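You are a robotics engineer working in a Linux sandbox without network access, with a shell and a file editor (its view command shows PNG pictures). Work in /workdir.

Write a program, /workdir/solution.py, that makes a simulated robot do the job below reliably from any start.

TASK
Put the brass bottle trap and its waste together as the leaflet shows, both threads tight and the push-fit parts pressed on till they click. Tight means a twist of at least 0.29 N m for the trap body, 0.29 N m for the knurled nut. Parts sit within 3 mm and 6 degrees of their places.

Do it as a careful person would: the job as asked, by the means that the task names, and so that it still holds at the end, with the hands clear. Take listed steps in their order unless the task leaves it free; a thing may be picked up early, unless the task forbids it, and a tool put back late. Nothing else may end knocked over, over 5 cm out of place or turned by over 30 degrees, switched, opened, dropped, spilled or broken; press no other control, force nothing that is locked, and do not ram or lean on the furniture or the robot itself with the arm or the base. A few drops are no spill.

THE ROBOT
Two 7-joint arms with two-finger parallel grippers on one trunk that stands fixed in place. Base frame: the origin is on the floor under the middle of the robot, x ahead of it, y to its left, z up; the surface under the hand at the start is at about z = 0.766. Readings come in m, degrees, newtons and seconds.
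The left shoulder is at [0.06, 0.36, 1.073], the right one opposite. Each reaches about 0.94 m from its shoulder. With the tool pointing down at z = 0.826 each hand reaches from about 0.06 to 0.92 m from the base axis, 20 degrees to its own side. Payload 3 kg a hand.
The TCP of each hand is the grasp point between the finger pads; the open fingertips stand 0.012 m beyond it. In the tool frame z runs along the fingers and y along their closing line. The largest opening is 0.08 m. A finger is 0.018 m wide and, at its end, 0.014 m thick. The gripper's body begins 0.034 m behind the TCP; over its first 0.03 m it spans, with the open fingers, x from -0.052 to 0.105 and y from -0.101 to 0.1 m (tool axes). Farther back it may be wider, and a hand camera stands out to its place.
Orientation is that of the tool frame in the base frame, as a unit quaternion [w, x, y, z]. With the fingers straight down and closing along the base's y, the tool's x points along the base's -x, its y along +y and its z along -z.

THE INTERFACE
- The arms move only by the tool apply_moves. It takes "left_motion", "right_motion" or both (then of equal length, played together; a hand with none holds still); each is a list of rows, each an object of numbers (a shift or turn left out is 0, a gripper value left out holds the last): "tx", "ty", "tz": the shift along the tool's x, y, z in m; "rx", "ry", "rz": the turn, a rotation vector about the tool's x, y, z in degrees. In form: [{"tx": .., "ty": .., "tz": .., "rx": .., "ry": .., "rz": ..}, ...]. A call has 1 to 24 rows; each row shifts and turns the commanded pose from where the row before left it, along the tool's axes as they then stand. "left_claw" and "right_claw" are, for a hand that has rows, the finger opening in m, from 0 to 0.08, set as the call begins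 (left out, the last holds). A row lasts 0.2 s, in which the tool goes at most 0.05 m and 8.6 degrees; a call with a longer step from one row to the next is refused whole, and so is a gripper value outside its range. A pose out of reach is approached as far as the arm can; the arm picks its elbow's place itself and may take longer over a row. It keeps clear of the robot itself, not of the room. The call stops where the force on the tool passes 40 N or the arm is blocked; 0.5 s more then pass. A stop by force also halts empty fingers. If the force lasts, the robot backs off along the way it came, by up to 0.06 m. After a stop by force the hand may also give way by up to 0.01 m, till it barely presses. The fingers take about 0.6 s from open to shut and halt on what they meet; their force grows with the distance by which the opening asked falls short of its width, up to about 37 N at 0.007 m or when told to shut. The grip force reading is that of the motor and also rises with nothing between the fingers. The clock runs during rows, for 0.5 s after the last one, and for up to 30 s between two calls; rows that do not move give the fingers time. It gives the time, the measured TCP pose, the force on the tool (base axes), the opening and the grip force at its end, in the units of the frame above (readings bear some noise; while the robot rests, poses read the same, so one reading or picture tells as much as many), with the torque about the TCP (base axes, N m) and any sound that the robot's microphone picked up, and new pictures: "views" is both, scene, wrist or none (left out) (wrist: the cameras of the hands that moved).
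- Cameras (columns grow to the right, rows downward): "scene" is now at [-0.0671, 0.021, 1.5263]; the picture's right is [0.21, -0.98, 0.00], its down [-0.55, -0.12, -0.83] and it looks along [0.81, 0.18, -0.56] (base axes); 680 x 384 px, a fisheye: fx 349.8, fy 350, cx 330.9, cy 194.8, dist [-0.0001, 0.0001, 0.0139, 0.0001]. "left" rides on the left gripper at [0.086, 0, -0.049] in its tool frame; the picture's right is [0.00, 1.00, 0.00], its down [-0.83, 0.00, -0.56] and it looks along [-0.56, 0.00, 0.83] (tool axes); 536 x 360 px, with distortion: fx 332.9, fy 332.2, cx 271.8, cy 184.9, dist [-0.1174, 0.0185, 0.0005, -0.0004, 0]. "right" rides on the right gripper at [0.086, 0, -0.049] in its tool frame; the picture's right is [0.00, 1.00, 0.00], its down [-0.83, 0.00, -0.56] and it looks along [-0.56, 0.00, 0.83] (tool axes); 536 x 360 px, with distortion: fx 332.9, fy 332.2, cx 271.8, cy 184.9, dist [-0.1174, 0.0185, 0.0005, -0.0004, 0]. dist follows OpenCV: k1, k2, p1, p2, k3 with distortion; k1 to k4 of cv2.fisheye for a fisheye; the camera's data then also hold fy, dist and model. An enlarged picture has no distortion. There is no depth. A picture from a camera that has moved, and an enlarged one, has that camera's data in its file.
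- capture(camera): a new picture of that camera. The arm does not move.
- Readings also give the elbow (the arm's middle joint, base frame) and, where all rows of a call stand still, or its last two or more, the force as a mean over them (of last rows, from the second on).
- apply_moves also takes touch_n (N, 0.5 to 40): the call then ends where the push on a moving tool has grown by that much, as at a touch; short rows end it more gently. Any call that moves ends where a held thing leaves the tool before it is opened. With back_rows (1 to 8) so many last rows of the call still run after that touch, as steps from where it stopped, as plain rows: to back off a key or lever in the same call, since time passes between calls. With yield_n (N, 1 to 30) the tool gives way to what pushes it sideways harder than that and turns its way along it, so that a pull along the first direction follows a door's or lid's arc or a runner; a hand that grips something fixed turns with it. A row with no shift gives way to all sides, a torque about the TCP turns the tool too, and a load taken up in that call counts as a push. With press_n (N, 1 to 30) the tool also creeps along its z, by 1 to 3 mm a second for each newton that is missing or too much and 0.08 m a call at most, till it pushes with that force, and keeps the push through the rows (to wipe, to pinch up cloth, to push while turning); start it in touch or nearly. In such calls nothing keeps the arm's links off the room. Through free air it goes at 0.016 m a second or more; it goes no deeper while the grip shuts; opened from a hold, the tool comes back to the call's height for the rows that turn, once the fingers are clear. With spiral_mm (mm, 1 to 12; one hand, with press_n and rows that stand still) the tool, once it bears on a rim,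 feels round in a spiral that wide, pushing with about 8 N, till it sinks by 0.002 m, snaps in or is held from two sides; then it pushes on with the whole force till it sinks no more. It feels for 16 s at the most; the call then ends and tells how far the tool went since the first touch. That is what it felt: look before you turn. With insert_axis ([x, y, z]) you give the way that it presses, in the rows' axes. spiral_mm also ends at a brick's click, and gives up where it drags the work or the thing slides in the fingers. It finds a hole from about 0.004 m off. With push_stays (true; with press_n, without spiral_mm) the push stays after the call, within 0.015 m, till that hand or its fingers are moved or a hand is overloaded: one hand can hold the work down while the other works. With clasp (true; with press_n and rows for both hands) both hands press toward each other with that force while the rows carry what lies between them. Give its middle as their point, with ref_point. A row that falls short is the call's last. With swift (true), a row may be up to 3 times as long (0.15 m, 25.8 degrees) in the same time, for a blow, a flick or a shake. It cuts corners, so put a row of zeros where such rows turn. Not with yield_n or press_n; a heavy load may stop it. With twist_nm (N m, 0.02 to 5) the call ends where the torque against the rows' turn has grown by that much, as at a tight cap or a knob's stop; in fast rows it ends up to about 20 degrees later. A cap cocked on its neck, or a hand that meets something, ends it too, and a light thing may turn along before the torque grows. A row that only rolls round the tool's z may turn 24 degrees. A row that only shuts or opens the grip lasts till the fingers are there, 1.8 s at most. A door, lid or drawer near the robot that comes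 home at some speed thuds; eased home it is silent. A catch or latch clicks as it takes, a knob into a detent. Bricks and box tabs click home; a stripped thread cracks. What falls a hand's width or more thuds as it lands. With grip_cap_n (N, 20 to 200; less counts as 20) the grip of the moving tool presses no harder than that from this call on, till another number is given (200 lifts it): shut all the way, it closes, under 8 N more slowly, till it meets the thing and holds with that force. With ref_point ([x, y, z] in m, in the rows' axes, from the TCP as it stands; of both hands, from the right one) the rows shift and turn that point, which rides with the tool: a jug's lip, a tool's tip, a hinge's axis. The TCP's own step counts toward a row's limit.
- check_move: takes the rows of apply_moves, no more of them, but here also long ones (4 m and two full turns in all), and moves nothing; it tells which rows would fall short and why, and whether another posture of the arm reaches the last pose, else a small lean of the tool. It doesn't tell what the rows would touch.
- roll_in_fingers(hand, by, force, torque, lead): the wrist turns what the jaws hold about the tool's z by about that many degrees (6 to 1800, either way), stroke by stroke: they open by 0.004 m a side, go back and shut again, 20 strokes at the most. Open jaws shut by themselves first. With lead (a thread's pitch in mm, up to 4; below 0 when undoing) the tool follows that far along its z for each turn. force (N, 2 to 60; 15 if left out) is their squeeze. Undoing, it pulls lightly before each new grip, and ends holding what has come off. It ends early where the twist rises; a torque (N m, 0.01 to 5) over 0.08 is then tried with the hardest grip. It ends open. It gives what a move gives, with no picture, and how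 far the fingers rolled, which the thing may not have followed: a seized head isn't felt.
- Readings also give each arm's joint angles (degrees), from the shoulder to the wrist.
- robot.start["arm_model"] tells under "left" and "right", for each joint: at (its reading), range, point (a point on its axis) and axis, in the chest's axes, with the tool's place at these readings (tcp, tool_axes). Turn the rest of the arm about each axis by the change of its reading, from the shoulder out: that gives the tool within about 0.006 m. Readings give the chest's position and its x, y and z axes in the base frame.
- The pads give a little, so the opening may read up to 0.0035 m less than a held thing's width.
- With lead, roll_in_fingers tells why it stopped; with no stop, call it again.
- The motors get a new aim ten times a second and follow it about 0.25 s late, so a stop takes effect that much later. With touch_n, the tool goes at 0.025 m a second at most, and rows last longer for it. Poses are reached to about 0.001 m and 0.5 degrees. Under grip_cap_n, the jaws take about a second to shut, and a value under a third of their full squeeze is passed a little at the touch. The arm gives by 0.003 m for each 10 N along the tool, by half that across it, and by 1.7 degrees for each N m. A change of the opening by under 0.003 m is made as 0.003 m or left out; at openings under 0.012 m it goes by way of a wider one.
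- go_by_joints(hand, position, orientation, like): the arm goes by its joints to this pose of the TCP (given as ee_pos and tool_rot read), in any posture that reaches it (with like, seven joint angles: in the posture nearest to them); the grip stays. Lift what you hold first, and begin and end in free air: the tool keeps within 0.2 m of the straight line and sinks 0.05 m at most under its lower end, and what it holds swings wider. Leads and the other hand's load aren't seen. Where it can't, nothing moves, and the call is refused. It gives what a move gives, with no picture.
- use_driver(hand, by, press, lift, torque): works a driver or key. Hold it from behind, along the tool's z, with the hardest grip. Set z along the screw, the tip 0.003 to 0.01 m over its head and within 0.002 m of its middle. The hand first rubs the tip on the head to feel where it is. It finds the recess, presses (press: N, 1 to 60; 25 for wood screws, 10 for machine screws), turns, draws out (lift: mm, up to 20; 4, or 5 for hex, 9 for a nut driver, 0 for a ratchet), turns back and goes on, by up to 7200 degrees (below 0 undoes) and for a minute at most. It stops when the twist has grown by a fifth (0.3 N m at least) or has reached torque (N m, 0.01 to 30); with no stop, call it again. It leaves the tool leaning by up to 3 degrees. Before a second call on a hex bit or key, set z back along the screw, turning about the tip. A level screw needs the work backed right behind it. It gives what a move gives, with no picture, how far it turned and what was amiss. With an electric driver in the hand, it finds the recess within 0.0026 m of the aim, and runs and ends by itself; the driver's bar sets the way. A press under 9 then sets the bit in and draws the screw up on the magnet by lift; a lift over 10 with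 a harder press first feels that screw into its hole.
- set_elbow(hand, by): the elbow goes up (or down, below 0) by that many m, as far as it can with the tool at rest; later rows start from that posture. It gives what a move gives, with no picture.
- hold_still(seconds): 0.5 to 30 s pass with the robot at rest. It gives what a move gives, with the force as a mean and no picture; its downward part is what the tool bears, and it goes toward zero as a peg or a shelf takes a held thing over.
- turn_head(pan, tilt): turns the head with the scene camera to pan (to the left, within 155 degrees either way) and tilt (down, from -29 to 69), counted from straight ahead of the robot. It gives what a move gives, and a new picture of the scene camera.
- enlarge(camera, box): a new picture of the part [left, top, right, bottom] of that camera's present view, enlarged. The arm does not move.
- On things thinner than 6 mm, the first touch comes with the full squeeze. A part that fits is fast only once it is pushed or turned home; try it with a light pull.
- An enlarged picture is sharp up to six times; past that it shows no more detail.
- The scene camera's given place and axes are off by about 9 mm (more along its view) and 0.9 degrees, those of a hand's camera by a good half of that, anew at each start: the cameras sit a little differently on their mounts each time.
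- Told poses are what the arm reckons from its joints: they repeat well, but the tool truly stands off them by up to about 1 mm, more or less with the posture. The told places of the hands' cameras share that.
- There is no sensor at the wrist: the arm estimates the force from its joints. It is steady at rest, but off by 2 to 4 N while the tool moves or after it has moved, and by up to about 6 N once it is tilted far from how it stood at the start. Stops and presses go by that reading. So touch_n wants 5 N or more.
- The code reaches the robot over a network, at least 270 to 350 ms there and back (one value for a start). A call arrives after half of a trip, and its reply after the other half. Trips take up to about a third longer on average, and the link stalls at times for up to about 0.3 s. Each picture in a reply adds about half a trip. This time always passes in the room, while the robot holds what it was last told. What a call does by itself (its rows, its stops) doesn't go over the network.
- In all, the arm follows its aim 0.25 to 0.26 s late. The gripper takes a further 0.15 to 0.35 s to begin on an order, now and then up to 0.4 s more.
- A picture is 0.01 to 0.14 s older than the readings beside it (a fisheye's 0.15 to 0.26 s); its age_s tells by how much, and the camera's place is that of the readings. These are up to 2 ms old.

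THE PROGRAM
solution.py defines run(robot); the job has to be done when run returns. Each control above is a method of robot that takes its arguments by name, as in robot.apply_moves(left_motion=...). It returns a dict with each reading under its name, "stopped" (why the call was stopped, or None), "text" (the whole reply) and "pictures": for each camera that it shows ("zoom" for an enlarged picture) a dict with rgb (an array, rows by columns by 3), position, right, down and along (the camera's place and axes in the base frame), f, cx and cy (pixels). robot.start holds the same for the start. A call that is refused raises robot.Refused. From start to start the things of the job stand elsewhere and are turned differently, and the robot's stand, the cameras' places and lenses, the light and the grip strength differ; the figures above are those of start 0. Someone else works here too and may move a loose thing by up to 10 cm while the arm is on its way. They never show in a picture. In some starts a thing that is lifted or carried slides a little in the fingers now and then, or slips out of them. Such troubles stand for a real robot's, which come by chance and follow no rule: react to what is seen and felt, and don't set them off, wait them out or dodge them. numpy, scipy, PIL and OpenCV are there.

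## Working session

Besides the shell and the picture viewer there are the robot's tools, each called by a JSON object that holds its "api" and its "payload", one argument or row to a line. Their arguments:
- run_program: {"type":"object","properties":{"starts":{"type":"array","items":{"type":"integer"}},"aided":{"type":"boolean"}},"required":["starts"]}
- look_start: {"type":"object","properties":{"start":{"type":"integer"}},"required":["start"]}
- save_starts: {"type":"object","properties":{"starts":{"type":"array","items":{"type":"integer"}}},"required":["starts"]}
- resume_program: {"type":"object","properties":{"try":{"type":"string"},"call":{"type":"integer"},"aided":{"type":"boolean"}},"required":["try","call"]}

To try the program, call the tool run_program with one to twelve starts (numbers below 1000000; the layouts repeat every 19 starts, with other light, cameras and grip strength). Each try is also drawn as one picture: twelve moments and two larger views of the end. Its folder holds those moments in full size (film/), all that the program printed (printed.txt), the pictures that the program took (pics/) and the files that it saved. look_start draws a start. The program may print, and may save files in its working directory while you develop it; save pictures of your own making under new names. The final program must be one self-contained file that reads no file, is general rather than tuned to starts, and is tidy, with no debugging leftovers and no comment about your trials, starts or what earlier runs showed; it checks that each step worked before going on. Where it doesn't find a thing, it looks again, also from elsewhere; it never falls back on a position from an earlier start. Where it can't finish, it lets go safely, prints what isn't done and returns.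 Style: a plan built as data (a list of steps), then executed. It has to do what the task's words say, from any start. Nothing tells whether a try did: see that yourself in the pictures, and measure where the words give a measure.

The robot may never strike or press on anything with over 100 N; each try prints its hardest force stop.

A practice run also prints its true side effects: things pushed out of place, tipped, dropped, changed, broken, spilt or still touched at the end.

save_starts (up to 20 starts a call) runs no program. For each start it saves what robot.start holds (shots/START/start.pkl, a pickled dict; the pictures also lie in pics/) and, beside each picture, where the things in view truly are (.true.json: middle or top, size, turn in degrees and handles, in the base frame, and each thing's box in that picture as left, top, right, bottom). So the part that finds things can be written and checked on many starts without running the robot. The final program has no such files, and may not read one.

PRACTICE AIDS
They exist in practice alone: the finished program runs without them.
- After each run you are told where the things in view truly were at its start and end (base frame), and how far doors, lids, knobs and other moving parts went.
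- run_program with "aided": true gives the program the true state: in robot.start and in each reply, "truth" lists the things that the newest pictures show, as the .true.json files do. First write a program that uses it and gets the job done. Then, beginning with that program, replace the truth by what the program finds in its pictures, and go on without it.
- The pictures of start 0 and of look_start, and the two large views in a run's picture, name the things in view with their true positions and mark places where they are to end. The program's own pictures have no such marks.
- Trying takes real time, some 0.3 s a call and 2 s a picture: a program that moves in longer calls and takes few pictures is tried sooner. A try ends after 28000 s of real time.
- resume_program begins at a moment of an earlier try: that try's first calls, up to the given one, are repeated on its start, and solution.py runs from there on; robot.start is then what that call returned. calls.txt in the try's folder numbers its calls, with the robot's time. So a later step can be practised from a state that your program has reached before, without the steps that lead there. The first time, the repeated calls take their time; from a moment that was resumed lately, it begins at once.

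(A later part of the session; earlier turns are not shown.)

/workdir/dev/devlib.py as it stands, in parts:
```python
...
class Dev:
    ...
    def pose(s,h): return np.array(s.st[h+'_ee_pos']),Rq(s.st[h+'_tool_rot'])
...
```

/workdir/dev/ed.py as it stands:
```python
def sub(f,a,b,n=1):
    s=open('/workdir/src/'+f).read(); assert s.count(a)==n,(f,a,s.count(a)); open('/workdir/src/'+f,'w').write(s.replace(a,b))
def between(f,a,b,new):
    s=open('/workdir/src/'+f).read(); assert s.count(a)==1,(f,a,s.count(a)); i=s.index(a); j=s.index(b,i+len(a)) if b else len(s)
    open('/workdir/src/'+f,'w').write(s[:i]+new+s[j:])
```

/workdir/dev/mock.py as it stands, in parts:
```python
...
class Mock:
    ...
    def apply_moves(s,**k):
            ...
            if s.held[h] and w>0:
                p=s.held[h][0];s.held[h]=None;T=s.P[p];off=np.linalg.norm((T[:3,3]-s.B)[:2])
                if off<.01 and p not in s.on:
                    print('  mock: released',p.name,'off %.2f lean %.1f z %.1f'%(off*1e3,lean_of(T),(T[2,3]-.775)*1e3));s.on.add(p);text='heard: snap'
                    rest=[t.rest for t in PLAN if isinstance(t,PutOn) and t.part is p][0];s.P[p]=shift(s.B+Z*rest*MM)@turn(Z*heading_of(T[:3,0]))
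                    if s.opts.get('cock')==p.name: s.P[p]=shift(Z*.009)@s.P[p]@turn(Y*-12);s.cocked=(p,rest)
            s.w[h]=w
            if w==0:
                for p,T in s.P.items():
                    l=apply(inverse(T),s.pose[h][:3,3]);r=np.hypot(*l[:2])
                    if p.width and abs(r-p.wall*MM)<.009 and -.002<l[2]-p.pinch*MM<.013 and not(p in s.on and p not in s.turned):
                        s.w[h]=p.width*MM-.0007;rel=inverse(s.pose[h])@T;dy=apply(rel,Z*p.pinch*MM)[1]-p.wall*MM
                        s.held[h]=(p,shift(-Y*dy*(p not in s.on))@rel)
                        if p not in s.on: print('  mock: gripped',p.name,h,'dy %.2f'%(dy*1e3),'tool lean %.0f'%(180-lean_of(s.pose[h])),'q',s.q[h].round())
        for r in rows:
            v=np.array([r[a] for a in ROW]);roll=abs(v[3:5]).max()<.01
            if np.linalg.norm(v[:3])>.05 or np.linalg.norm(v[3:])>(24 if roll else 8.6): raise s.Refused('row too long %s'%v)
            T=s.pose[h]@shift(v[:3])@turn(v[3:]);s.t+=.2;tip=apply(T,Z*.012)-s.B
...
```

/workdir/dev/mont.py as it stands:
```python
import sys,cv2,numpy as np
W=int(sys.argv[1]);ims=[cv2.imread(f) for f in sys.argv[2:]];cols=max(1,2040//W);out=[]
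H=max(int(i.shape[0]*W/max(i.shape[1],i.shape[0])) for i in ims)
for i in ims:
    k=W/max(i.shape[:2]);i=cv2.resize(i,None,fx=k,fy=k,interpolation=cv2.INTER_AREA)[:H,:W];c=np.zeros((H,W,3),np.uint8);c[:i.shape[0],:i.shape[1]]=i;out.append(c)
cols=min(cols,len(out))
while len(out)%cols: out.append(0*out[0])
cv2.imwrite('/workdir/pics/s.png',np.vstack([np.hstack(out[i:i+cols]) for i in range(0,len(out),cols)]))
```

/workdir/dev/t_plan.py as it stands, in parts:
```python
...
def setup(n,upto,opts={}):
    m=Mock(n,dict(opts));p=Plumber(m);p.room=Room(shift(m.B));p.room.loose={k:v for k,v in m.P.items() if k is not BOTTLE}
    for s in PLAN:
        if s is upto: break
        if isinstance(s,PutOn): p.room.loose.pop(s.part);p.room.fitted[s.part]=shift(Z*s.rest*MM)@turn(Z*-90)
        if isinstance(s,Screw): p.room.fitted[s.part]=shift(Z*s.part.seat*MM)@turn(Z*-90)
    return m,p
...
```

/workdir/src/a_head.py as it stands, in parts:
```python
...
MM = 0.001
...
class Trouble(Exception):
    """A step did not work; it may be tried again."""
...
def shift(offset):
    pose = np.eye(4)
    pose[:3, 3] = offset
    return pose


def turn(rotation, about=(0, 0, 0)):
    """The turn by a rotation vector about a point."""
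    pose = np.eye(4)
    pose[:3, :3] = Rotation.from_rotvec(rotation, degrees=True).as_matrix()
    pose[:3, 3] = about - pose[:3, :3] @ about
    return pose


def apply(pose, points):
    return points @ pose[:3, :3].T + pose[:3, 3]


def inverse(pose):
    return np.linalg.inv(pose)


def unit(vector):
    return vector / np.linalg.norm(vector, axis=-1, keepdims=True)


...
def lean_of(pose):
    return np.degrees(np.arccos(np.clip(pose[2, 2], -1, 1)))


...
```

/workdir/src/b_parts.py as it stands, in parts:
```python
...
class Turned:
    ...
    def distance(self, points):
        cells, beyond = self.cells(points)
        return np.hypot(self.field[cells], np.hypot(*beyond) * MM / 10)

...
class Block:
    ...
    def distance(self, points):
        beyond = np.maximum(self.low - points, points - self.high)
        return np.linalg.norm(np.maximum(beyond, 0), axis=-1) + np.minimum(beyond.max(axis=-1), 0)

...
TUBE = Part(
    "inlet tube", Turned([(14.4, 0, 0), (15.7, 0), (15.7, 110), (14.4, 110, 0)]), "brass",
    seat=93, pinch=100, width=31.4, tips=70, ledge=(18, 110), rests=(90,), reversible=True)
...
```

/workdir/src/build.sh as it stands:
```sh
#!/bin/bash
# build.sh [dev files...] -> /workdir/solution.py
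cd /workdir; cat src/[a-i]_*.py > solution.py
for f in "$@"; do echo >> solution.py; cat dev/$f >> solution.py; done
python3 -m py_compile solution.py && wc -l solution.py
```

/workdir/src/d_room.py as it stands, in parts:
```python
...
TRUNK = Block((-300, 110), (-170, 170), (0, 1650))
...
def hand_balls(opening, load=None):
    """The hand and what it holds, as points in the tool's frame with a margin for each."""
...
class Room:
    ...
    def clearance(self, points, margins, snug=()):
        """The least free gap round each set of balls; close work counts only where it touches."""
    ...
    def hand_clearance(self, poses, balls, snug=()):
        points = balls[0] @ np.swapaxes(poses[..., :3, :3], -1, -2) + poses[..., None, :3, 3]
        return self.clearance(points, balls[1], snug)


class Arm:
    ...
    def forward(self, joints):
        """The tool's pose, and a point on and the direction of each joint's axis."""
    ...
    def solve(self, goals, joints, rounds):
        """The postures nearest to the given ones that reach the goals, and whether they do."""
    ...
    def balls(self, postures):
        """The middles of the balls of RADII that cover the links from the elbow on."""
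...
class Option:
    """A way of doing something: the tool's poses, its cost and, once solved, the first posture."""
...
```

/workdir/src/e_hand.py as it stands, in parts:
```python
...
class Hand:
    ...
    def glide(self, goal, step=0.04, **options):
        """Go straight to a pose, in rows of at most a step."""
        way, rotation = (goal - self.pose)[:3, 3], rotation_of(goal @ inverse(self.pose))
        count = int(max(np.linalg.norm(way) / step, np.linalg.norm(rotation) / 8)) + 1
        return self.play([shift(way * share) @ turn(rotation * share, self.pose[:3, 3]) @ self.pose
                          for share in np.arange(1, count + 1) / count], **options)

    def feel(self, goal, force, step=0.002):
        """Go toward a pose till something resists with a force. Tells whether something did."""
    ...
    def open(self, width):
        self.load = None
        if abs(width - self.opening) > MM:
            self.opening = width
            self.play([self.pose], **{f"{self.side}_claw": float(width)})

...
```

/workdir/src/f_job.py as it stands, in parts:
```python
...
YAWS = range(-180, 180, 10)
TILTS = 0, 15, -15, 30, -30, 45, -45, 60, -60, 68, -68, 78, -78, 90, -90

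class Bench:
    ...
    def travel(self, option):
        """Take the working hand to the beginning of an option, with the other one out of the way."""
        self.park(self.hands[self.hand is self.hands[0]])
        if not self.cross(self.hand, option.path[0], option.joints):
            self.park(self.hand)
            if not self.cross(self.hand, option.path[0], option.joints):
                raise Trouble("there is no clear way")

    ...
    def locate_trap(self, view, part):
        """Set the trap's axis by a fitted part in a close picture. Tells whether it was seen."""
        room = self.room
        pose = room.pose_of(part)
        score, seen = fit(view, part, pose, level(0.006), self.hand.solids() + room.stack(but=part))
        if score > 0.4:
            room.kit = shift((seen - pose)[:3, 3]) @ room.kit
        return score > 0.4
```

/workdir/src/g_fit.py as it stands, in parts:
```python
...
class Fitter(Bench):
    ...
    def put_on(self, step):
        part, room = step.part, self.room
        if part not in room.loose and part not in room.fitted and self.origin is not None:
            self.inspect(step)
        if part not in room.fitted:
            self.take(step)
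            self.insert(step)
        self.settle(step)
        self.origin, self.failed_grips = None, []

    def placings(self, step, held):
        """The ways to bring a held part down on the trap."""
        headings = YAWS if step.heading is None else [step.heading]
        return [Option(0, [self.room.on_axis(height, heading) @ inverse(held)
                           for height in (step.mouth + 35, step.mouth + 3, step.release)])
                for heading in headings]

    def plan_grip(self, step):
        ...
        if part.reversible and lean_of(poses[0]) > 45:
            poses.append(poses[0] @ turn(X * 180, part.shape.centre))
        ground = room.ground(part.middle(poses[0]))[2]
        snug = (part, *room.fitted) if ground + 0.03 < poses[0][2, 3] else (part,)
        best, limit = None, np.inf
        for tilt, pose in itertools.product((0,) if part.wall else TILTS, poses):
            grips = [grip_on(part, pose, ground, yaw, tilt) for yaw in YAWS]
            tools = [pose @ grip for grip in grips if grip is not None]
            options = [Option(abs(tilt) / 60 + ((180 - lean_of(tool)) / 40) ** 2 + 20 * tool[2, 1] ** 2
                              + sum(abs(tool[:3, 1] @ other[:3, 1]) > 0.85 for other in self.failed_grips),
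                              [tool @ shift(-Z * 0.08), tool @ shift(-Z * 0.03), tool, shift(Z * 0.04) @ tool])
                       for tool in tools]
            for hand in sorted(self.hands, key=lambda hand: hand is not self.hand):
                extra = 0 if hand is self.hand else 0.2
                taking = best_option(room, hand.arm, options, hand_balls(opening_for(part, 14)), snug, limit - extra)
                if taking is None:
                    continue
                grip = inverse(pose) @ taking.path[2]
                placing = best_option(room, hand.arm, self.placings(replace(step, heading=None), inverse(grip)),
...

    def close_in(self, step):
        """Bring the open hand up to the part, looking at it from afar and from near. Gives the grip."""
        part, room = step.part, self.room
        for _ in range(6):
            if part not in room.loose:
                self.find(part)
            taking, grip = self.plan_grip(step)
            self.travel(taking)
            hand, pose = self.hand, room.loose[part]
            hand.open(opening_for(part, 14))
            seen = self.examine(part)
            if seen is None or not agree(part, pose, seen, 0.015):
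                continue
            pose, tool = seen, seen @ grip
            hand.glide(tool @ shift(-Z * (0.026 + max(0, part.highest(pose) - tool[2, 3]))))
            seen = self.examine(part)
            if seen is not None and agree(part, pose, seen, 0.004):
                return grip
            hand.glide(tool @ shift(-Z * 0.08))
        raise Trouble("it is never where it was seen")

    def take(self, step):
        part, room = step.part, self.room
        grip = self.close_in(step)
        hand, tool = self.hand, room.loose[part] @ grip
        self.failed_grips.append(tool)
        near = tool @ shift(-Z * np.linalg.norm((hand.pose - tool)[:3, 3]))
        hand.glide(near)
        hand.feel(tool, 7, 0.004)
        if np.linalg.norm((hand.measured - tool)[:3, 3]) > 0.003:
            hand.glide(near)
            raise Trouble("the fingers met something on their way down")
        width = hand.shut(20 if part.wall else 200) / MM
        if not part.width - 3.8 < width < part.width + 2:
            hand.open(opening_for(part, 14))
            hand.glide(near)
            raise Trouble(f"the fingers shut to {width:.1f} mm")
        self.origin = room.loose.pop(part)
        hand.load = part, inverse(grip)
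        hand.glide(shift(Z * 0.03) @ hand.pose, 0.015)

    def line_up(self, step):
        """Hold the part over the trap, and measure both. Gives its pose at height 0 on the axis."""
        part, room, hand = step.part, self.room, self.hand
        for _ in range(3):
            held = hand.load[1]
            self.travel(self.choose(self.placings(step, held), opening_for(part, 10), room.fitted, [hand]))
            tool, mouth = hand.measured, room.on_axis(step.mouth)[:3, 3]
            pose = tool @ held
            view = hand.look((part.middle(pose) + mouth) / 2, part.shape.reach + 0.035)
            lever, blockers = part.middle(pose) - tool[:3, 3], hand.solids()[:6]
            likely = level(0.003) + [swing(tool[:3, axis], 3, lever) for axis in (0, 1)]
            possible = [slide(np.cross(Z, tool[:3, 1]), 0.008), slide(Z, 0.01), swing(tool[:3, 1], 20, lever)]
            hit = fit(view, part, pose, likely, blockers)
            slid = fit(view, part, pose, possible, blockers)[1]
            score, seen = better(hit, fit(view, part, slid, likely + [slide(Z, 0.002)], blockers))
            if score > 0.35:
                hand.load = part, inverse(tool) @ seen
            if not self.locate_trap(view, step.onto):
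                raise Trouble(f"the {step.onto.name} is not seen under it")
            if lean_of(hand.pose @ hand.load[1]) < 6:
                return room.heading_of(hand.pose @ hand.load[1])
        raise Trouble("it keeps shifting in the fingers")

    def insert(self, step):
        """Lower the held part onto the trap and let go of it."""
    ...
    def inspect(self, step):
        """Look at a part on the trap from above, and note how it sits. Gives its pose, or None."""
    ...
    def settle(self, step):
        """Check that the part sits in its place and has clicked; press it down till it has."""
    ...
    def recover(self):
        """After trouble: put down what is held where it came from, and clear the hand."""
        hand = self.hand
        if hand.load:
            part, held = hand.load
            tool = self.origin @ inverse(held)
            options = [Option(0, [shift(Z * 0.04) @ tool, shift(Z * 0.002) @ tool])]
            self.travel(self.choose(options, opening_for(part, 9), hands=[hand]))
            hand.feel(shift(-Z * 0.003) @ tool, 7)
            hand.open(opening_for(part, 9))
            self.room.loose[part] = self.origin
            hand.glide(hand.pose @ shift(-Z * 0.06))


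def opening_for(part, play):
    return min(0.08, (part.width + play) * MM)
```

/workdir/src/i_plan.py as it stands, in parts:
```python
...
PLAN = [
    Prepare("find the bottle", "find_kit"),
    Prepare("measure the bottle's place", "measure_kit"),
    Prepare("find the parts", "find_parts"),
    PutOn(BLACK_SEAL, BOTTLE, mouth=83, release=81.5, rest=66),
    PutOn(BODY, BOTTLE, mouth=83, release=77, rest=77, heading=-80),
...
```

View /workdir/pics/s.png

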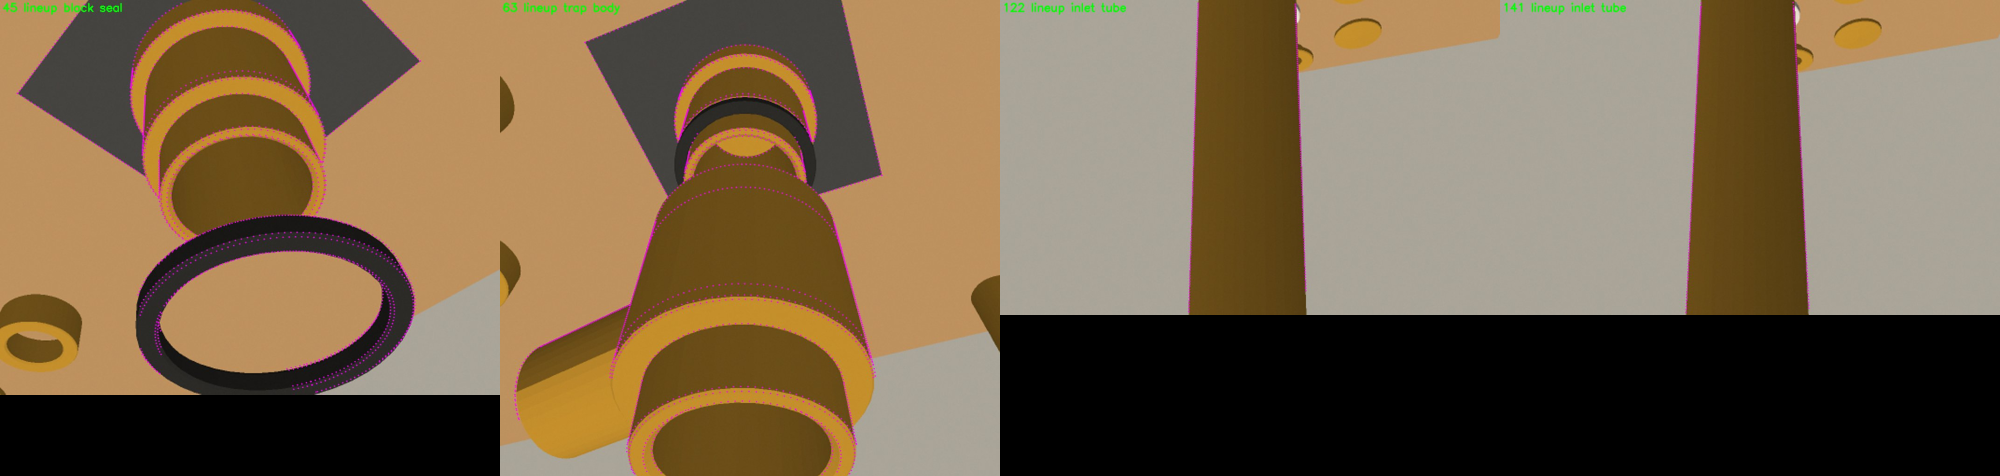

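```bash
cd /workdir/dev; python3 - <<'E'
from ed import *
between('g_fit.py','        if part not in room.loose and part not in room.fitted and self.origin','        self.settle(step)','''        if self.origin and not self.hand.load and part not in (*room.loose, *room.fitted):
            self.inspect(step)
        if not self.hand.load and part not in room.fitted:
            self.take(step)
        if self.hand.load:
            self.insert(step)
''')
sub('g_fit.py','''        self.origin = room.loose.pop(part)
''','''        self.origin = room.loose.pop(part), tool, hand.joints
''')
between('g_fit.py','''        if hand.load:
            part, held = hand.load''','def opening_for','''        if hand.load:
            part, (pose, tool, joints) = hand.load[0], self.origin
            self.travel(Option(0, [shift(Z * 0.04) @ tool], joints))
            hand.feel(shift(-Z * 0.003) @ tool, 7)
            hand.open(opening_for(part, 9))
            self.room.loose[part] = pose
            hand.glide(hand.pose @ shift(-Z * 0.06))


''')
sub('g_fit.py','''            if not self.locate_trap(view, step.onto):
                raise Trouble(f"the {step.onto.name} is not seen under it")
''','''            self.locate_trap(view, step.onto)
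''')
sub('g_fit.py','''            options = [Option(abs(tilt) / 60 + ((180 - lean_of(tool)) / 40) ** 2 + 20 * tool[2, 1] ** 2
                              + sum(abs(tool[:3, 1] @ other[:3, 1]) > 0.85 for other in self.failed_grips),
''','''            options = [Option(abs(tilt) / 60 + self.grip_cost(pose, tool),
''')
sub('g_fit.py','''    def close_in(''','''    def grip_cost(self, pose, tool):
        """A good grip is from above, with level jaws, shows what lies under the part and is untried."""
        under = unit(apply(inverse(tool @ self.hand.mount) @ pose, -Z * HOVER * MM))
        return (((180 - lean_of(tool)) / 40) ** 2 + 20 * tool[2, 1] ** 2 + 1.5 * (abs(under[1]) > 0.43)
                + sum(abs(tool[:3, 1] @ other[:3, 1]) > 0.85 for other in self.failed_grips))

    def close_in(''')
sub('g_fit.py','step.mouth + 35','step.mouth + HOVER')
sub('f_job.py','TILTS = 0,','HOVER = 35  # mm over the trap at which a held part is measured\nTILTS = 0,')
sub('f_job.py',''' Tells whether it was seen."""''','''"""''')
sub('f_job.py','''        return score > 0.4
''','')
s=open('mock.py').read()
s=s.replace("""                for p,T in s.P.items():
                    l=apply""","""                if apply(inverse(s.P[TUBE]),s.pose[h][:3,3])[2]<.03 and lean_of(s.P[TUBE])>45: s.P[TUBE]=s.P[TUBE]@turn(X*180,TUBE.shape.centre)
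                for p,T in s.P.items():
                    l=apply""")
open('mock.py','w').write(s)
E
cd ..; src/build.sh hook.py; rm -f /tmp/m1/* /tmp/m2/*; (cd /tmp/m1; timeout 575 python3 /workdir/dev/mock.py 2 > /tmp/o1 2>&1 & cd /tmp/m2; timeout 575 python3 /workdir/dev/mock.py 1 > /tmp/o2 2>&1; wait); tail -n +10 /tmp/o1 /tmp/o2 | cut -c1-200
```

```text
1658 solution.py
==> /tmp/o1 <==
screw the trap body tight                          True sim 199 calls 109 cpu 219 kit [ 0.271  0.015 -0.4  ]
  mock: gripped inlet tube right dy -0.02 tool lean 0 q [ 22.  35.  30. 123. -36.  30.  79.]
  mock: released inlet tube off 2.88 lean 1.6 z 93.0
put the inlet tube on the trap body                True sim 235 calls 128 cpu 246 kit [ 0.787  0.036 -0.4  ]
Trying to put the blue washer on the inlet tube: the right hand finds no way back
  !! row hand 100.0 arm -7.0 play 54 [-0.182  0.023  0.24 ]
  !! row hand 100.0 arm -27.8 play 55 [-0.207  0.027  0.239]
  !! row hand 100.0 arm -27.8 play 55 [-0.207  0.027  0.264]
  !! row hand 100.0 arm -27.7 play 54 [-0.207  0.027  0.289]
  !! row hand 100.0 arm -52.7 play 54 [-0.232  0.027  0.289]
  !! row hand 90.3 arm -77.7 play 53 [-0.257  0.027  0.289]
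Trying to put the blue washer on the inlet tube: the right hand finds no way back
  !! row hand 65.7 arm -102.4 play 54 [-0.282  0.031  0.288]
  !! row hand 41.1 arm -127.0 play 55 [-0.306  0.035  0.288]
  !! row hand 41.1 arm -127.0 play 55 [-0.306  0.035  0.313]
  !! row hand 41.1 arm -126.9 play 55 [-0.306  0.035  0.338]
  !! row hand 16.1 arm -151.9 play 55 [-0.331  0.035  0.338]
  !! row hand -8.9 arm -158.9 play 56 [-0.356  0.035  0.338]
Trying to put the blue washer on the inlet tube: the right hand finds no way back
  !! row hand -33.5 arm -154.6 play 56 [-0.381  0.039  0.337]
  !! row hand -58.2 arm -164.6 play 53 [-0.406  0.043  0.336]
  !! row hand -58.2 arm -166.0 play 54 [-0.406  0.043  0.361]
  !! row hand -58.2 arm -167.5 play 55 [-0.406  0.043  0.386]
  !! row hand -83.2 arm -188.0 play 52 [-0.431  0.043  0.386]
  !! row hand -90.6 arm -195.5 play 48 [-0.456  0.043  0.386]
Trying to put the blue washer on the inlet tube: the right hand finds no way back
  !! row hand -90.1 arm -190.0 play 45 [-0.48   0.047  0.385]
  !! row hand -90.9 arm -207.2 play 42 [-0.505  0.052  0.385]
  !! row hand -90.9 arm -208.5 play 42 [-0.505  0.052  0.41 ]
  !! row hand -90.9 arm -209.8 play 43 [-0.505  0.052  0.435]
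  !! row hand -92.4 arm -227.4 play 39 [-0.53   0.051  0.435]
  !! row hand -92.5 arm -225.2 play 36 [-0.555  0.051  0.435]
Trying to put the blue washer on the inlet tube: the right hand finds no way back
put the blue washer on the inlet tube              False sim 254 calls 143 cpu 288 kit [ 0.787  0.036 -0.4  ]
  !! row hand -88.2 arm -216.9 play 33 [-0.579  0.056  0.434]
  !! row hand -84.0 arm -230.7 play 31 [-0.604  0.06   0.433]
  !! row hand -84.0 arm -232.0 play 31 [-0.604  0.06   0.458]
  !! row hand -84.0 arm -225.6 play 31 [-0.604  0.06   0.483]
  !! row hand -84.1 arm -231.2 play 29 [-0.629  0.06   0.483]
  !! row hand -84.2 arm -235.7 play 27 [-0.654  0.06   0.483]
Trying to take the hands clear: the right hand finds no way back
  !! row hand -80.0 arm -238.7 play 25 [-0.679  0.064  0.483]
  !! row hand -75.8 arm -235.0 play 24 [-0.703  0.068  0.482]
  !! row hand -75.8 arm -233.3 play 25 [-0.703  0.068  0.507]
  !! row hand -75.8 arm -230.9 play 26 [-0.703  0.068  0.532]
  !! row hand -75.9 arm -207.2 play 26 [-0.728  0.068  0.532]
  !! row hand -76.0 arm -181.0 play 26 [-0.753  0.068  0.532]
Trying to take the hands clear: the right hand finds no way back
  !! out of reach [-0.195  0.197  1.306]
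  !! row hand -59.2 arm -147.4 play 19 [-0.778  0.072  0.531]
  !! out of reach [-0.22   0.201  1.306]
  !! row hand -38.5 arm -147.1 play 18 [-0.803  0.076  0.531]
  !! out of reach [-0.22   0.201  1.331]
  !! row hand -38.5 arm -135.6 play 8 [-0.803  0.076  0.556]
  !! out of reach [-0.22   0.201  1.356]
  !! row hand -38.5 arm -155.3 play 6 [-0.803  0.076  0.581]
  !! out of reach [-0.245  0.201  1.356]
  !! row hand -17.4 arm -130.1 play 0 [-0.828  0.076  0.581]
  !! out of reach [-0.27   0.201  1.356]
  !! row hand -14.6 arm -137.2 play 2 [-0.853  0.076  0.581]
Trying to take the hands clear: the right hand finds no way back
  !! out of reach [-0.294  0.205  1.355]
  !! row hand -2.6 arm -113.3 play 0 [-0.877  0.08   0.58 ]
  !! out of reach [-0.319  0.21   1.354]
  !! row hand 12.6 arm -121.0 play 2 [-0.902  0.085  0.579]
  !! out of reach [-0.319  0.21   1.379]
  !! row hand 12.6 arm -104.9 play 0 [-0.902  0.085  0.604]
  !! out of reach [-0.319  0.21   1.404]
  !! row hand 12.6 arm -120.8 play 2 [-0.902  0.085  0.629]
  !! out of reach [-0.344  0.209  1.404]
  !! row hand 37.4 arm -101.4 play 0 [-0.927  0.084  0.629]
  !! out of reach [-0.369  0.209  1.404]
  !! row hand 61.8 arm -109.6 play 2 [-0.952  0.084  0.629]
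Trying to take the hands clear: the right hand finds no way back
  !! out of reach [-0.394  0.214  1.404]
  !! row hand 86.8 arm -89.3 play 0 [-0.977  0.089  0.629]
  !! out of reach [-0.418  0.218  1.403]
  !! row hand 100.0 arm -102.3 play 2 [-1.001  0.093  0.628]
  !! out of reach [-0.418  0.218  1.428]
  !! row hand 100.0 arm -81.4 play 0 [-1.001  0.093  0.653]
  !! out of reach [-0.418  0.218  1.453]
  !! row hand 100.0 arm -98.0 play 2 [-1.001  0.093  0.678]
  !! out of reach [-0.443  0.218  1.453]
  !! row hand 100.0 arm -78.6 play 0 [-1.026  0.093  0.678]
  !! out of reach [-0.468  0.218  1.453]
  !! row hand 100.0 arm -92.0 play 2 [-1.051  0.093  0.678]
Trying to take the hands clear: the right hand finds no way back
take the hands clear                               False sim 274 calls 158 cpu 296 kit [ 0.787  0.036 -0.4  ]
Not done: put the blue washer on the inlet tube; put the knurled nut on the inlet tube; screw the knurled nut tight; put the waste body on the inlet tube till it clicks; put the white seal on the wast
turned [np.float64(1089.9999997000002), 0] body heading -89.96165932652598

==> /tmp/o2 <==
screw the trap body tight                          True sim 200 calls 109 cpu 204 kit [ 0.21   0.052 -0.4  ]
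  !! out of reach [0.702 0.203 0.961]
  mock: gripped inlet tube left dy -0.08 tool lean 45 q [ -16.   46.   26.   95. -116.    1.  -89.]
  mock: released inlet tube off 6.09 lean 0.1 z 93.0
put the inlet tube on the trap body                True sim 236 calls 130 cpu 230 kit [ 0.118  0.455 -0.4  ]
  mock: gripped blue washer left dy -0.13 tool lean 0 q [ 28.  30. -13. 123.  14.  28.  35.]
  mock: released blue washer off 0.06 lean 0.9 z 163.0
put the blue washer on the inlet tube              True sim 269 calls 149 cpu 259 kit [ 0.154 -0.096 -0.4  ]
  mock: gripped knurled nut right dy -0.09 tool lean 0 q [ 29.  36.  -6. 113.   6.  32.   9.]
  mock: released knurled nut off 0.11 lean 0.2 z 161.0
put the knurled nut on the inlet tube              True sim 302 calls 168 cpu 286 kit [-0.018  0.119 -0.4  ]
screw the knurled nut tight                        True sim 436 calls 225 cpu 329 kit [-0.089  0.582 -0.4  ]
  mock: gripped waste body right dy -0.14 tool lean 0 q [ 26.  27.   7. 124.  -6.  30. -22.]
  mock: released waste body off 0.18 lean 0.0 z 187.0
put the waste body on the inlet tube till it clicks True sim 471 calls 246 cpu 367 kit [-0.458 -0.088 -0.4  ]
  mock: gripped white seal right dy 0.01 tool lean 0 q [ 12.  27.  10. 128. -11.  25. -49.]
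  mock: released white seal off 0.16 lean 0.7 z 235.5
put the white seal on the waste body               True sim 500 calls 265 cpu 393 kit [ 0.013  0.036 -0.4  ]
  mock: gripped flange right dy -0.11 tool lean 0 q [ 15.  22.   0. 138.  -0.  20. -24.]
  mock: released flange off 0.18 lean 0.2 z 225.0
put the flange on the waste body till it clicks    True sim 530 calls 284 cpu 418 kit [ 0.144  1.344 -0.4  ]
  mock: gripped hair catcher right dy -0.05 tool lean 18 q [ 12.  43.  41. 118. -77.  40. -69.]
  mock: released hair catcher off 0.50 lean 1.1 z 225.0
put the hair catcher on the flange                 True sim 571 calls 308 cpu 442 kit [ 0.258  0.091 -0.4  ]
  mock: gripped dome right dy -0.07 tool lean 0 q [ 17.  32.  -1. 119.   1.  28.   5.]
  mock: released dome off 0.29 lean 0.5 z 251.0
put the dome on the hair catcher till it clicks    True sim 602 calls 328 cpu 461 kit [-0.03   0.046 -0.4  ]
take the hands clear                               True sim 605 calls 329 cpu 461 kit [-0.03   0.046 -0.4  ]
The trap is put together.
turned [np.float64(1089.9999997000002), np.float64(1090.000001035762)] body heading -89.76961069346072
```

```bash
cd /tmp; for d in m1 m2; do sed -n '/===== 6/,/===== 7/p' $d/log.txt | cut -c1-220; done; python3 /workdir/dev/mont.py 500 $(ls m1/*lineup.jpg | sed -n 3p) $(ls m2/*lineup.jpg | tail -n +3)  $(ls m2/*inspect.jpg | tail -n +4)
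```

```text
 109   199 ===== 6 put the inlet tube on the trap body cpu 202
 110   202     go_by l 0  [ 330.  430. 1080.] y0.0 l0.0 F [0, 0, 0] M [0, 0, 0] w50.8 q [ -3 -53 -10 161  -9  72  -6]  ['']
 111   206     go_by r 0  [382.6  89.3 861.3] y-0.7 l0.0 F [0, 0, 0] M [0, 0, 0] w80.0 q [ 16  25  38 126 -26  37  73]  ['']
 112   207     apply r 1 {'_claw': 0.0454} [382.6  89.3 861.3] y-0.7 l0.0 F [0, 0, 0] M [0, 0, 0] w45.4 q [ 16  25  38 126 -26  37  73]  ['']
 113   207 EXAMINE inlet tube 0.83 0.83 mid [427.564  87.981 781.3  ] lean 90.0 head 179.9 foot 781.3 
 114   209     apply r 1  [382.6  88.  823. ] y-0.1 l0.0 F [0, 0, 0] M [0, 0, 0] w45.4 q [ 18  30  34 125 -31  33  76]  ['']
 115   209 EXAMINE inlet tube 0.82 0.82 mid [427.739  87.971 781.3  ] lean 90.0 head 179.9 foot 781.3 
 116   211     apply r 1  [382.7  88.  823. ] y-0.1 l0.0 F [0, 0, 0] M [0, 0, 0] w45.4 q [ 18  30  34 125 -31  33  76]  ['']
 117   214     apply r 11 {'touch_n': 7} [382.7  88.  781.3] y-0.1 l0.0 F [0, 0, 0] M [0, 0, 0] w45.4 q [ 22  35  30 123 -36  30  79]  ['']
 118   215     apply r 1 {'grip_cap_n': 200, '_claw': 0.0} [382.7  88.  781.3] y-0.1 l0.0 F [0, 0, 0] M [0, 0, 0] w30.7 q [ 22  35  30 123 -36  30  79]  ['']
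 119   217     apply r 3  [382.7  88.  811.3] y-0.1 l0.0 F [0, 0, 0] M [0, 0, 0] w30.7 q [ 19  32  33 125 -32  32  76]  ['']
 120   219     apply r 5  [ 382.7   88.  1011.3] y-0.1 l0.0 F [0, 0, 0] M [0, 0, 0] w30.7 q [  5   7  50 122  -7  54  59]  ['']
 121   222     go_by r 0  [ 583.3  125.  1046.6] y170.3 l90.0 F [0, 0, 0] M [0, 0, 0] w30.7 q [  21   34   41  107 -121   88  -49]  ['']
 122   222 LOCATE trap body 0.00 kit [583.271 125.015 774.6  ] moved [0. 0.] 
 122   222 LINEUP inlet tube 0.82 0.76 0.76 in-hand change [-1.504  0.17   0.   ] foot [-2.993  0.331  0.02 ] [0.187 1.55  1.372] mid [ 581.796  125.17  1001.6  ] lean 1.6 head -8.4 foot 946.6 
 123   224     apply r 3  [ 583.6  125.  1014.6] y170.3 l91.6 F [0, 0, 0] M [0, 0, 0] w30.7 q [  23   38   39  107 -124   90  -46]  ['']
 124   230     apply r 24 {'touch_n': 8} [583.6 125.  968.2] y170.3 l91.6 F [0, 0, 0] M [0, 0, 0] w30.7 q [  25   43   37  106 -126   93  -43] as was asked; row's line ['']
 125   231     apply r 2 {'touch_n': 8} [583.6 125.  968.2] y170.3 l91.6 F [0, 0, 0] M [0, 0, 0] w30.7 q [  25   43   37  106 -126   93  -43] as was asked; row's line ['']
 126   232     apply r 1 {'_claw': 0.0404} [583.6 125.  968.2] y170.3 l91.6 F [0, 0, 0] M [0, 0, 0] w40.4 q [  25   43   37  106 -126   93  -43]  ['heard: snap']
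 127   234     apply r 4  [524.4 135.1 966.6] y170.3 l91.6 F [0, 0, 0] M [0, 0, 0] w40.4 q [  28   41   40  111 -122   98  -42]  ['']
 128   234 LOCATE trap body 0.67 kit [583.787 125.036 774.6  ] moved [0.517 0.021] 
 128   234 INSPECT inlet tube 0.83 0.84 0.78 0.77 mid [585.024 124.589 922.074] lean 0.0 head -8.4 foot 867.1 height 92.5 
 128   234 ===== 7 put the blue washer on the inlet tube cpu 228
 109   200 ===== 6 put the inlet tube on the trap body cpu 189
 110   201     apply l 1  [583.   75.1 991.2] y10.1 l0.0 F [0, 0, 0] M [0, 0, 0] w50.8 q [ 25  13   4 114  -1  53  39]  ['']
 111   204     go_by l 0  [702.3 203.1 991.2] y160.0 l45.0 F [0, 0, 0] M [0, 0, 0] w50.8 q [ -19   22   24  117  -82   -5 -116]  ['']
 112   206     apply l 2  [702.3 203.1 931.2] y160.0 l45.0 F [0, 0, 0] M [0, 0, 0] w50.8 q [ -23   32   31  109 -121    0  -82]  ['']
 113   207     apply l 1 {'_claw': 0.0454} [702.3 203.1 931.2] y160.0 l45.0 F [0, 0, 0] M [0, 0, 0] w45.4 q [ -23   32   31  109 -121    0  -82]  ['']
 114   207 EXAMINE inlet tube 0.86 0.84 mid [758.134 184.882 829.6  ] lean 0.0 head 0.0 foot 774.6 
 115   209     apply l 2  [734.2 193.6 900.1] y160.0 l45.0 F [0, 0, 0] M [0, 0, 0] w45.4 q [ -19   40   28  102 -118    1  -86]  ['']
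 116   209 EXAMINE inlet tube 0.83 0.84 mid [758.194 184.842 829.6  ] lean 0.0 head 0.0 foot 774.6 
 117   211     apply l 1  [734.2 193.6 900.1] y160.0 l45.0 F [0, 0, 0] M [0, 0, 0] w45.4 q [ -19   40   28  102 -118    1  -86]  ['']
 118   214     apply l 10 {'touch_n': 7} [758.2 184.8 874.6] y160.0 l45.0 F [0, 0, 0] M [0, 0, 0] w45.4 q [ -16   46   26   95 -116    1  -89]  ['']
 119   215     apply l 1 {'grip_cap_n': 200, '_claw': 0.0} [758.2 184.8 874.6] y160.0 l45.0 F [0, 0, 0] M [0, 0, 0] w30.7 q [ -16   46   26   95 -116    1  -89]  ['']
 120   217     apply l 3  [758.2 184.8 904.6] y160.0 l45.0 F [0, 0, 0] M [0, 0, 0] w30.7 q [ -13   41   21   98 -105   -2  -96]  ['']
 121   219     apply l 5  [ 758.2  184.8 1104.6] y160.0 l45.0 F [0, 0, 0] M [0, 0, 0] w30.7 q [ -40   26   56  110  -47   14 -154]  ['']
 122   222     go_by l 0  [ 583.2   75.1 1104.6] y-109.9 l45.0 F [0, 0, 0] M [0, 0, 0] w30.7 q [ 12  19  34  96 -49  94 -55]  ['']
 123   223     apply l 2  [ 583.2   75.1 1046.6] y-109.9 l45.0 F [0, 0, 0] M [0, 0, 0] w30.7 q [ 12  22  34 100 -51  89 -50]  ['']
 124   223 LOCATE trap body 0.43 kit [580.67   69.666 774.6  ] moved [-2.54  -5.386] 
 124   223 LINEUP inlet tube 0.79 0.78 0.79 in-hand change [ 0.126 -0.023  0.   ] foot [ 0.215 -0.06   0.   ] [-0.038 -0.092 -0.099] mid [ 583.326   75.077 1001.6  ] lean 0.1 head 90.0 foot 946.6 
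 125   225     apply l 3  [ 580.6   69.7 1014.6] y-109.9 l45.0 F [0, 0, 0] M [0, 0, 0] w30.7 q [ 13  25  33 101 -52  88 -47]  ['']
 126   231     apply l 24 {'touch_n': 8} [580.6  69.7 967.6] y-109.9 l45.0 F [0, 0, 0] M [0, 0, 0] w30.7 q [ 14  28  32 102 -54  85 -43] as was asked; row's line ['']
 127   232     apply l 2 {'touch_n': 8} [580.6  69.7 967.6] y-109.9 l45.0 F [0, 0, 0] M [0, 0, 0] w30.7 q [ 14  28  32 102 -54  85 -43] as was asked; row's line ['']
 128   234     apply l 1 {'_claw': 0.0404} [580.6  69.7 967.6] y-109.9 l45.0 F [0, 0, 0] M [0, 0, 0] w40.4 q [ 14  28  32 102 -54  85 -43]  ['heard: snap']
 129   235     apply l 3  [ 566.2   29.7 1010. ] y-109.9 l45.0 F [0, 0, 0] M [0, 0, 0] w40.4 q [ 17  28  34  96 -52  92 -45]  ['']
 130   235 LOCATE trap body 0.70 kit [583.118  75.455 774.6  ] moved [2.448 5.788] 
 130   235 INSPECT inlet tube 0.62 0.24 0.61 0.61 mid [582.824  74.76  923.618] lean 0.0 head 90.0 foot 868.6 height 94.0 
 130   235 ===== 7 put the blue washer on the inlet tube cpu 215
```

View /workdir/pics/s.png

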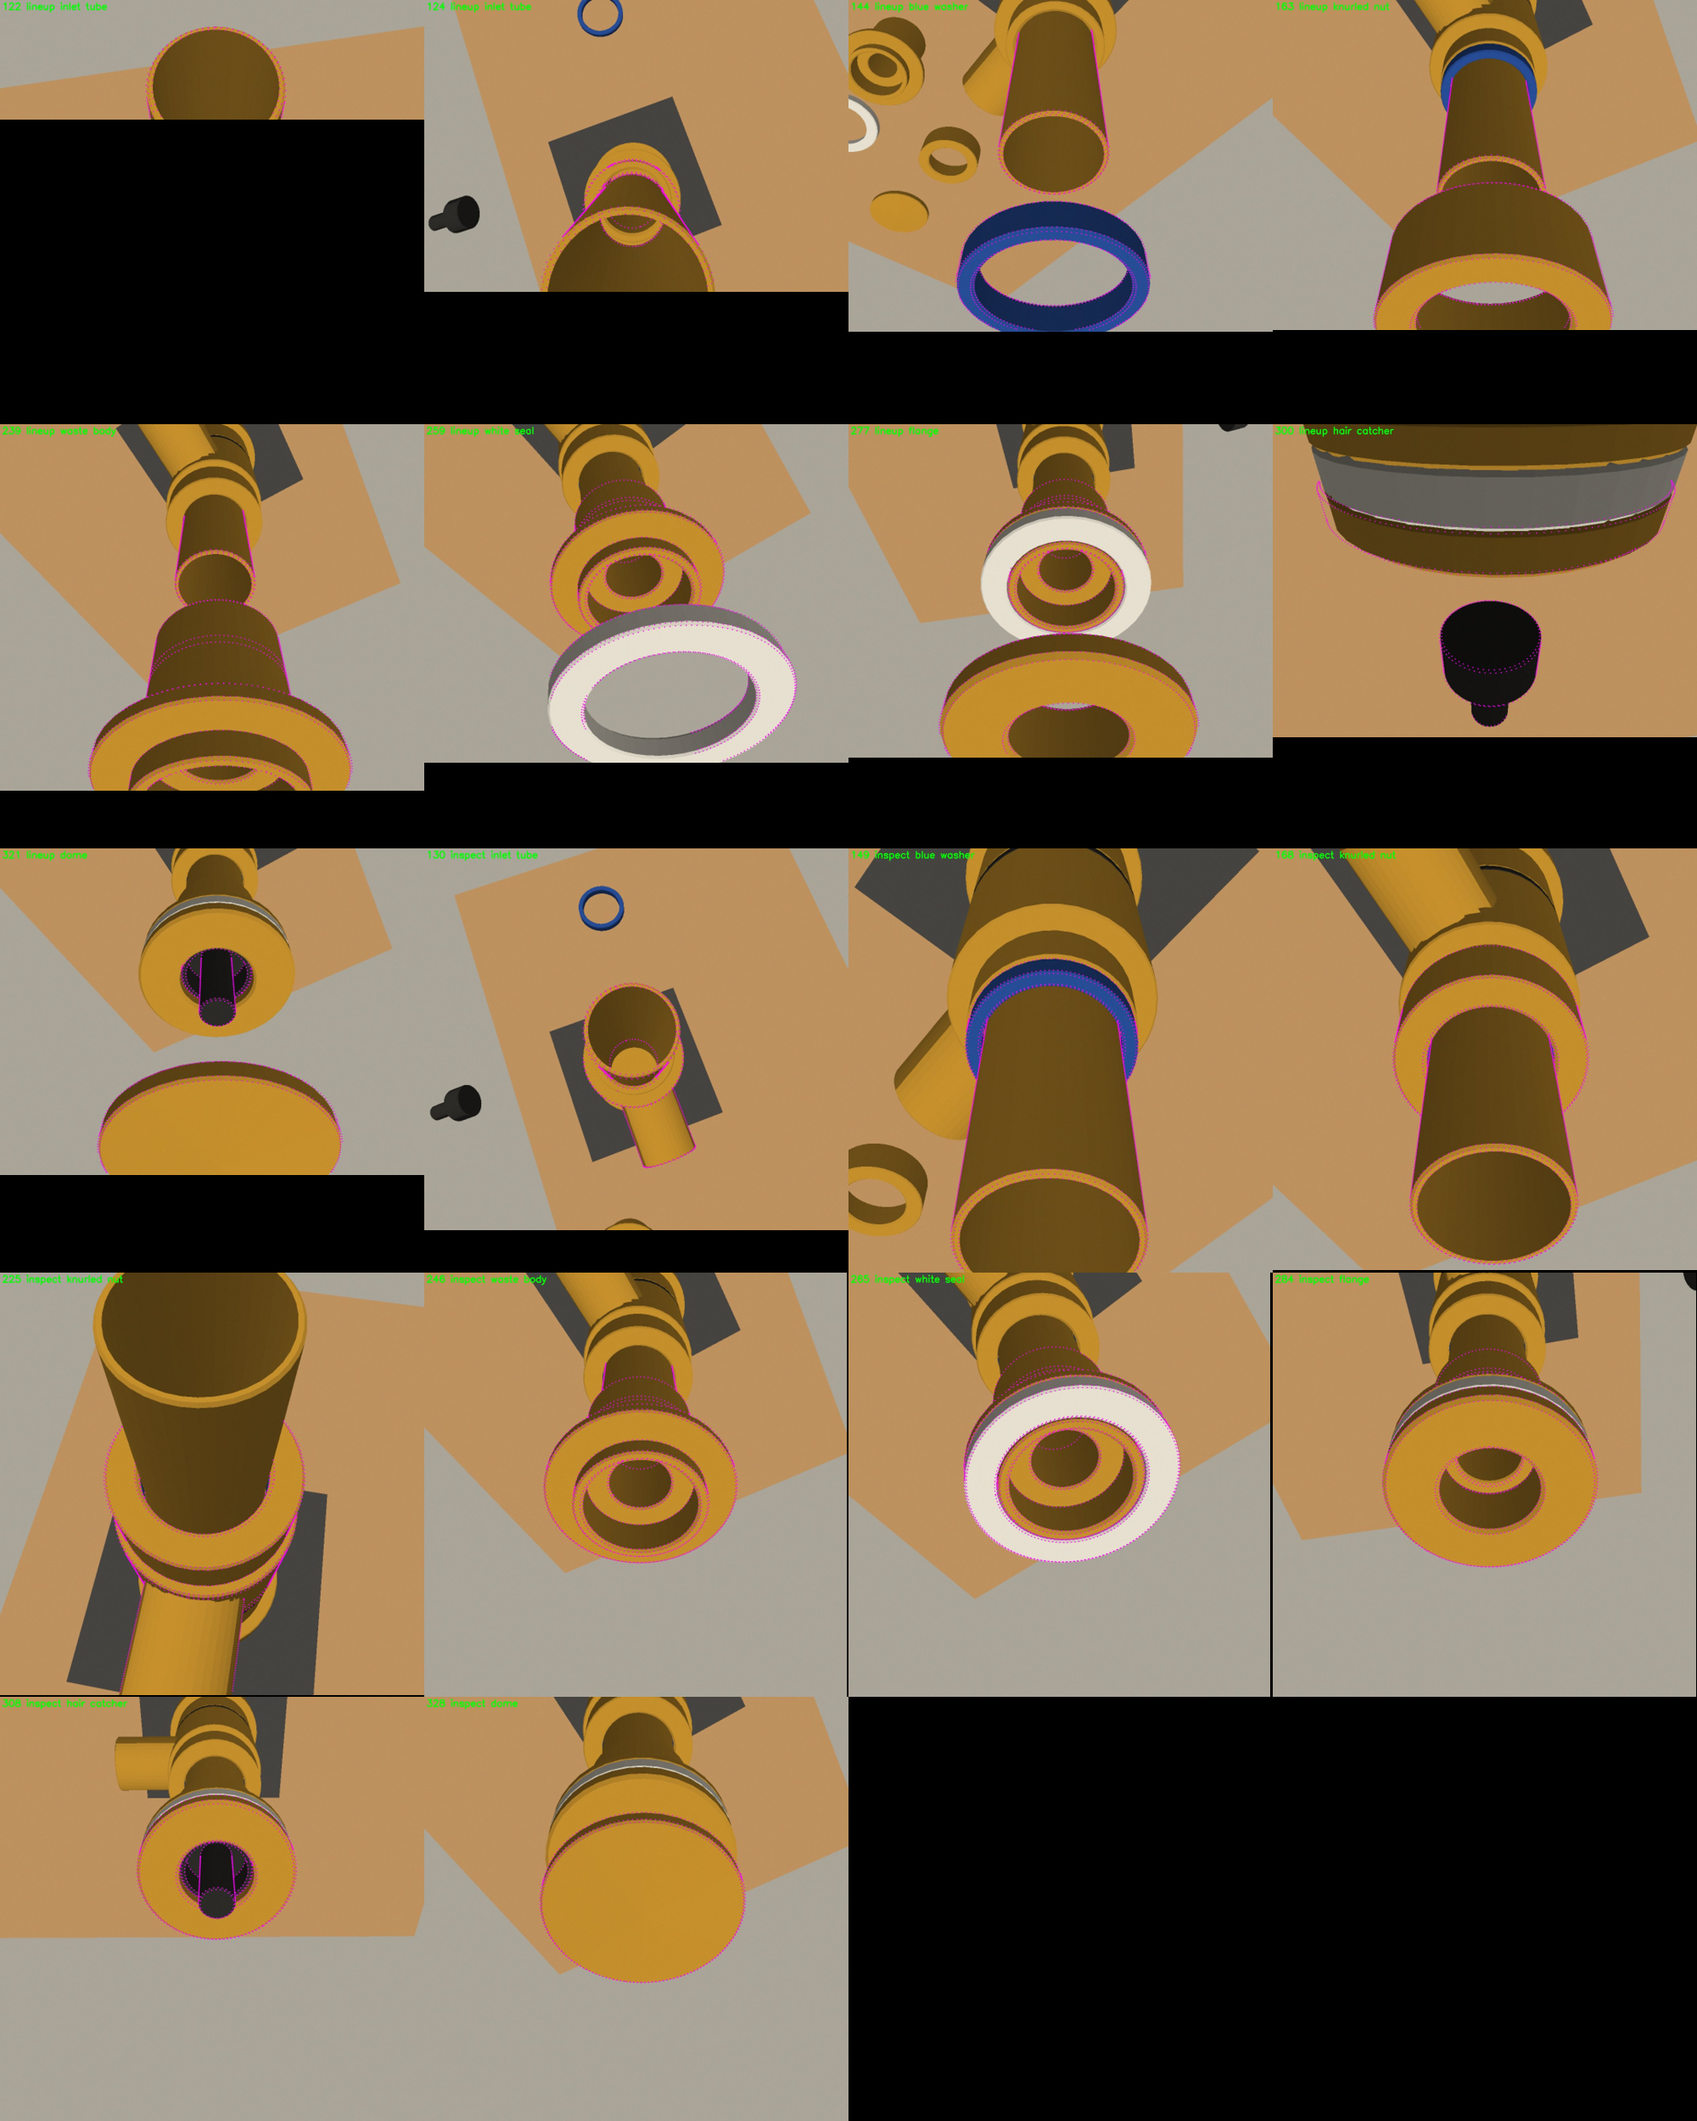

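```bash
cd /workdir/dev; cat > t_park.py <<'E'
exec(open('/workdir/dev/t_plan.py').read().split("if __name__=='__main__':\n  step")[0])
m,p=setup(2,PLAN[7]);h=p.hands[1];arm=h.arm;room=p.room
print(arm.low,arm.high)
q=np.array([28,41,40,111,-122,98,-42.]);T=arm.forward(q[None])[0][0];qr=arm.solve(h.rest[None],arm.seeds[1:2],40)[0][0];print(qr)
Q=np.linspace(q,qr,12);Ts=arm.forward(Q)[0]
print(Ts[:,:3,3]);print(room.hand_clearance(Ts,hand_balls(.04)));print(room.clearance(arm.balls(Q),arm.RADII))
B=arm.balls(Q);print((TRUNK.distance(B)-arm.RADII).round(3))
E
python3 t_park.py
```

```text
[-164.  -99. -164.    6. -164.  -33. -209.] [164.  99. 164. 174. 164. 179. 119.]
[ -2.589 -53.053 -10.48  160.741  -8.796  72.052  -6.2  ]
[[ 0.521  0.138  0.969]
 [ 0.557  0.053  0.992]
 [ 0.578 -0.038  1.018]
 [ 0.581 -0.129  1.043]
 [ 0.567 -0.216  1.064]
 [ 0.539 -0.292  1.08 ]
 [ 0.5   -0.353  1.089]
 [ 0.456 -0.398  1.091]
 [ 0.414 -0.426  1.088]
 [ 0.377 -0.438  1.083]
 [ 0.349 -0.438  1.08 ]
 [ 0.33  -0.43   1.08 ]]
[0.027 0.014 0.02  0.1   0.1   0.1   0.1   0.1   0.082 0.043 0.024 0.024]
[0.044 0.032 0.022 0.019 0.025 0.04  0.056 0.069 0.078 0.077 0.076 0.065]
[[0.087 0.044 0.111 0.129 0.133 0.139 0.118 0.132 0.118 0.182 0.23 ]
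 [0.082 0.032 0.106 0.131 0.138 0.151 0.144 0.171 0.165 0.226 0.272]
 [0.082 0.022 0.1   0.127 0.137 0.156 0.163 0.204 0.207 0.262 0.304]
 [0.089 0.019 0.098 0.116 0.13  0.156 0.175 0.229 0.242 0.288 0.325]
 [0.104 0.025 0.101 0.102 0.118 0.15  0.181 0.243 0.269 0.303 0.333]
 [0.117 0.04  0.112 0.09  0.105 0.14  0.181 0.246 0.285 0.307 0.328]
 [0.126 0.056 0.13  0.085 0.095 0.13  0.175 0.239 0.29  0.301 0.32 ]
 [0.13  0.069 0.146 0.088 0.088 0.122 0.168 0.232 0.285 0.294 0.311]
 [0.13  0.078 0.157 0.102 0.088 0.116 0.163 0.227 0.28  0.288 0.303]
 [0.125 0.083 0.163 0.123 0.094 0.113 0.158 0.224 0.275 0.283 0.296]
 [0.116 0.084 0.164 0.142 0.107 0.114 0.155 0.224 0.274 0.279 0.289]
 [0.104 0.082 0.16  0.155 0.123 0.121 0.155 0.227 0.276 0.276 0.283]]
```

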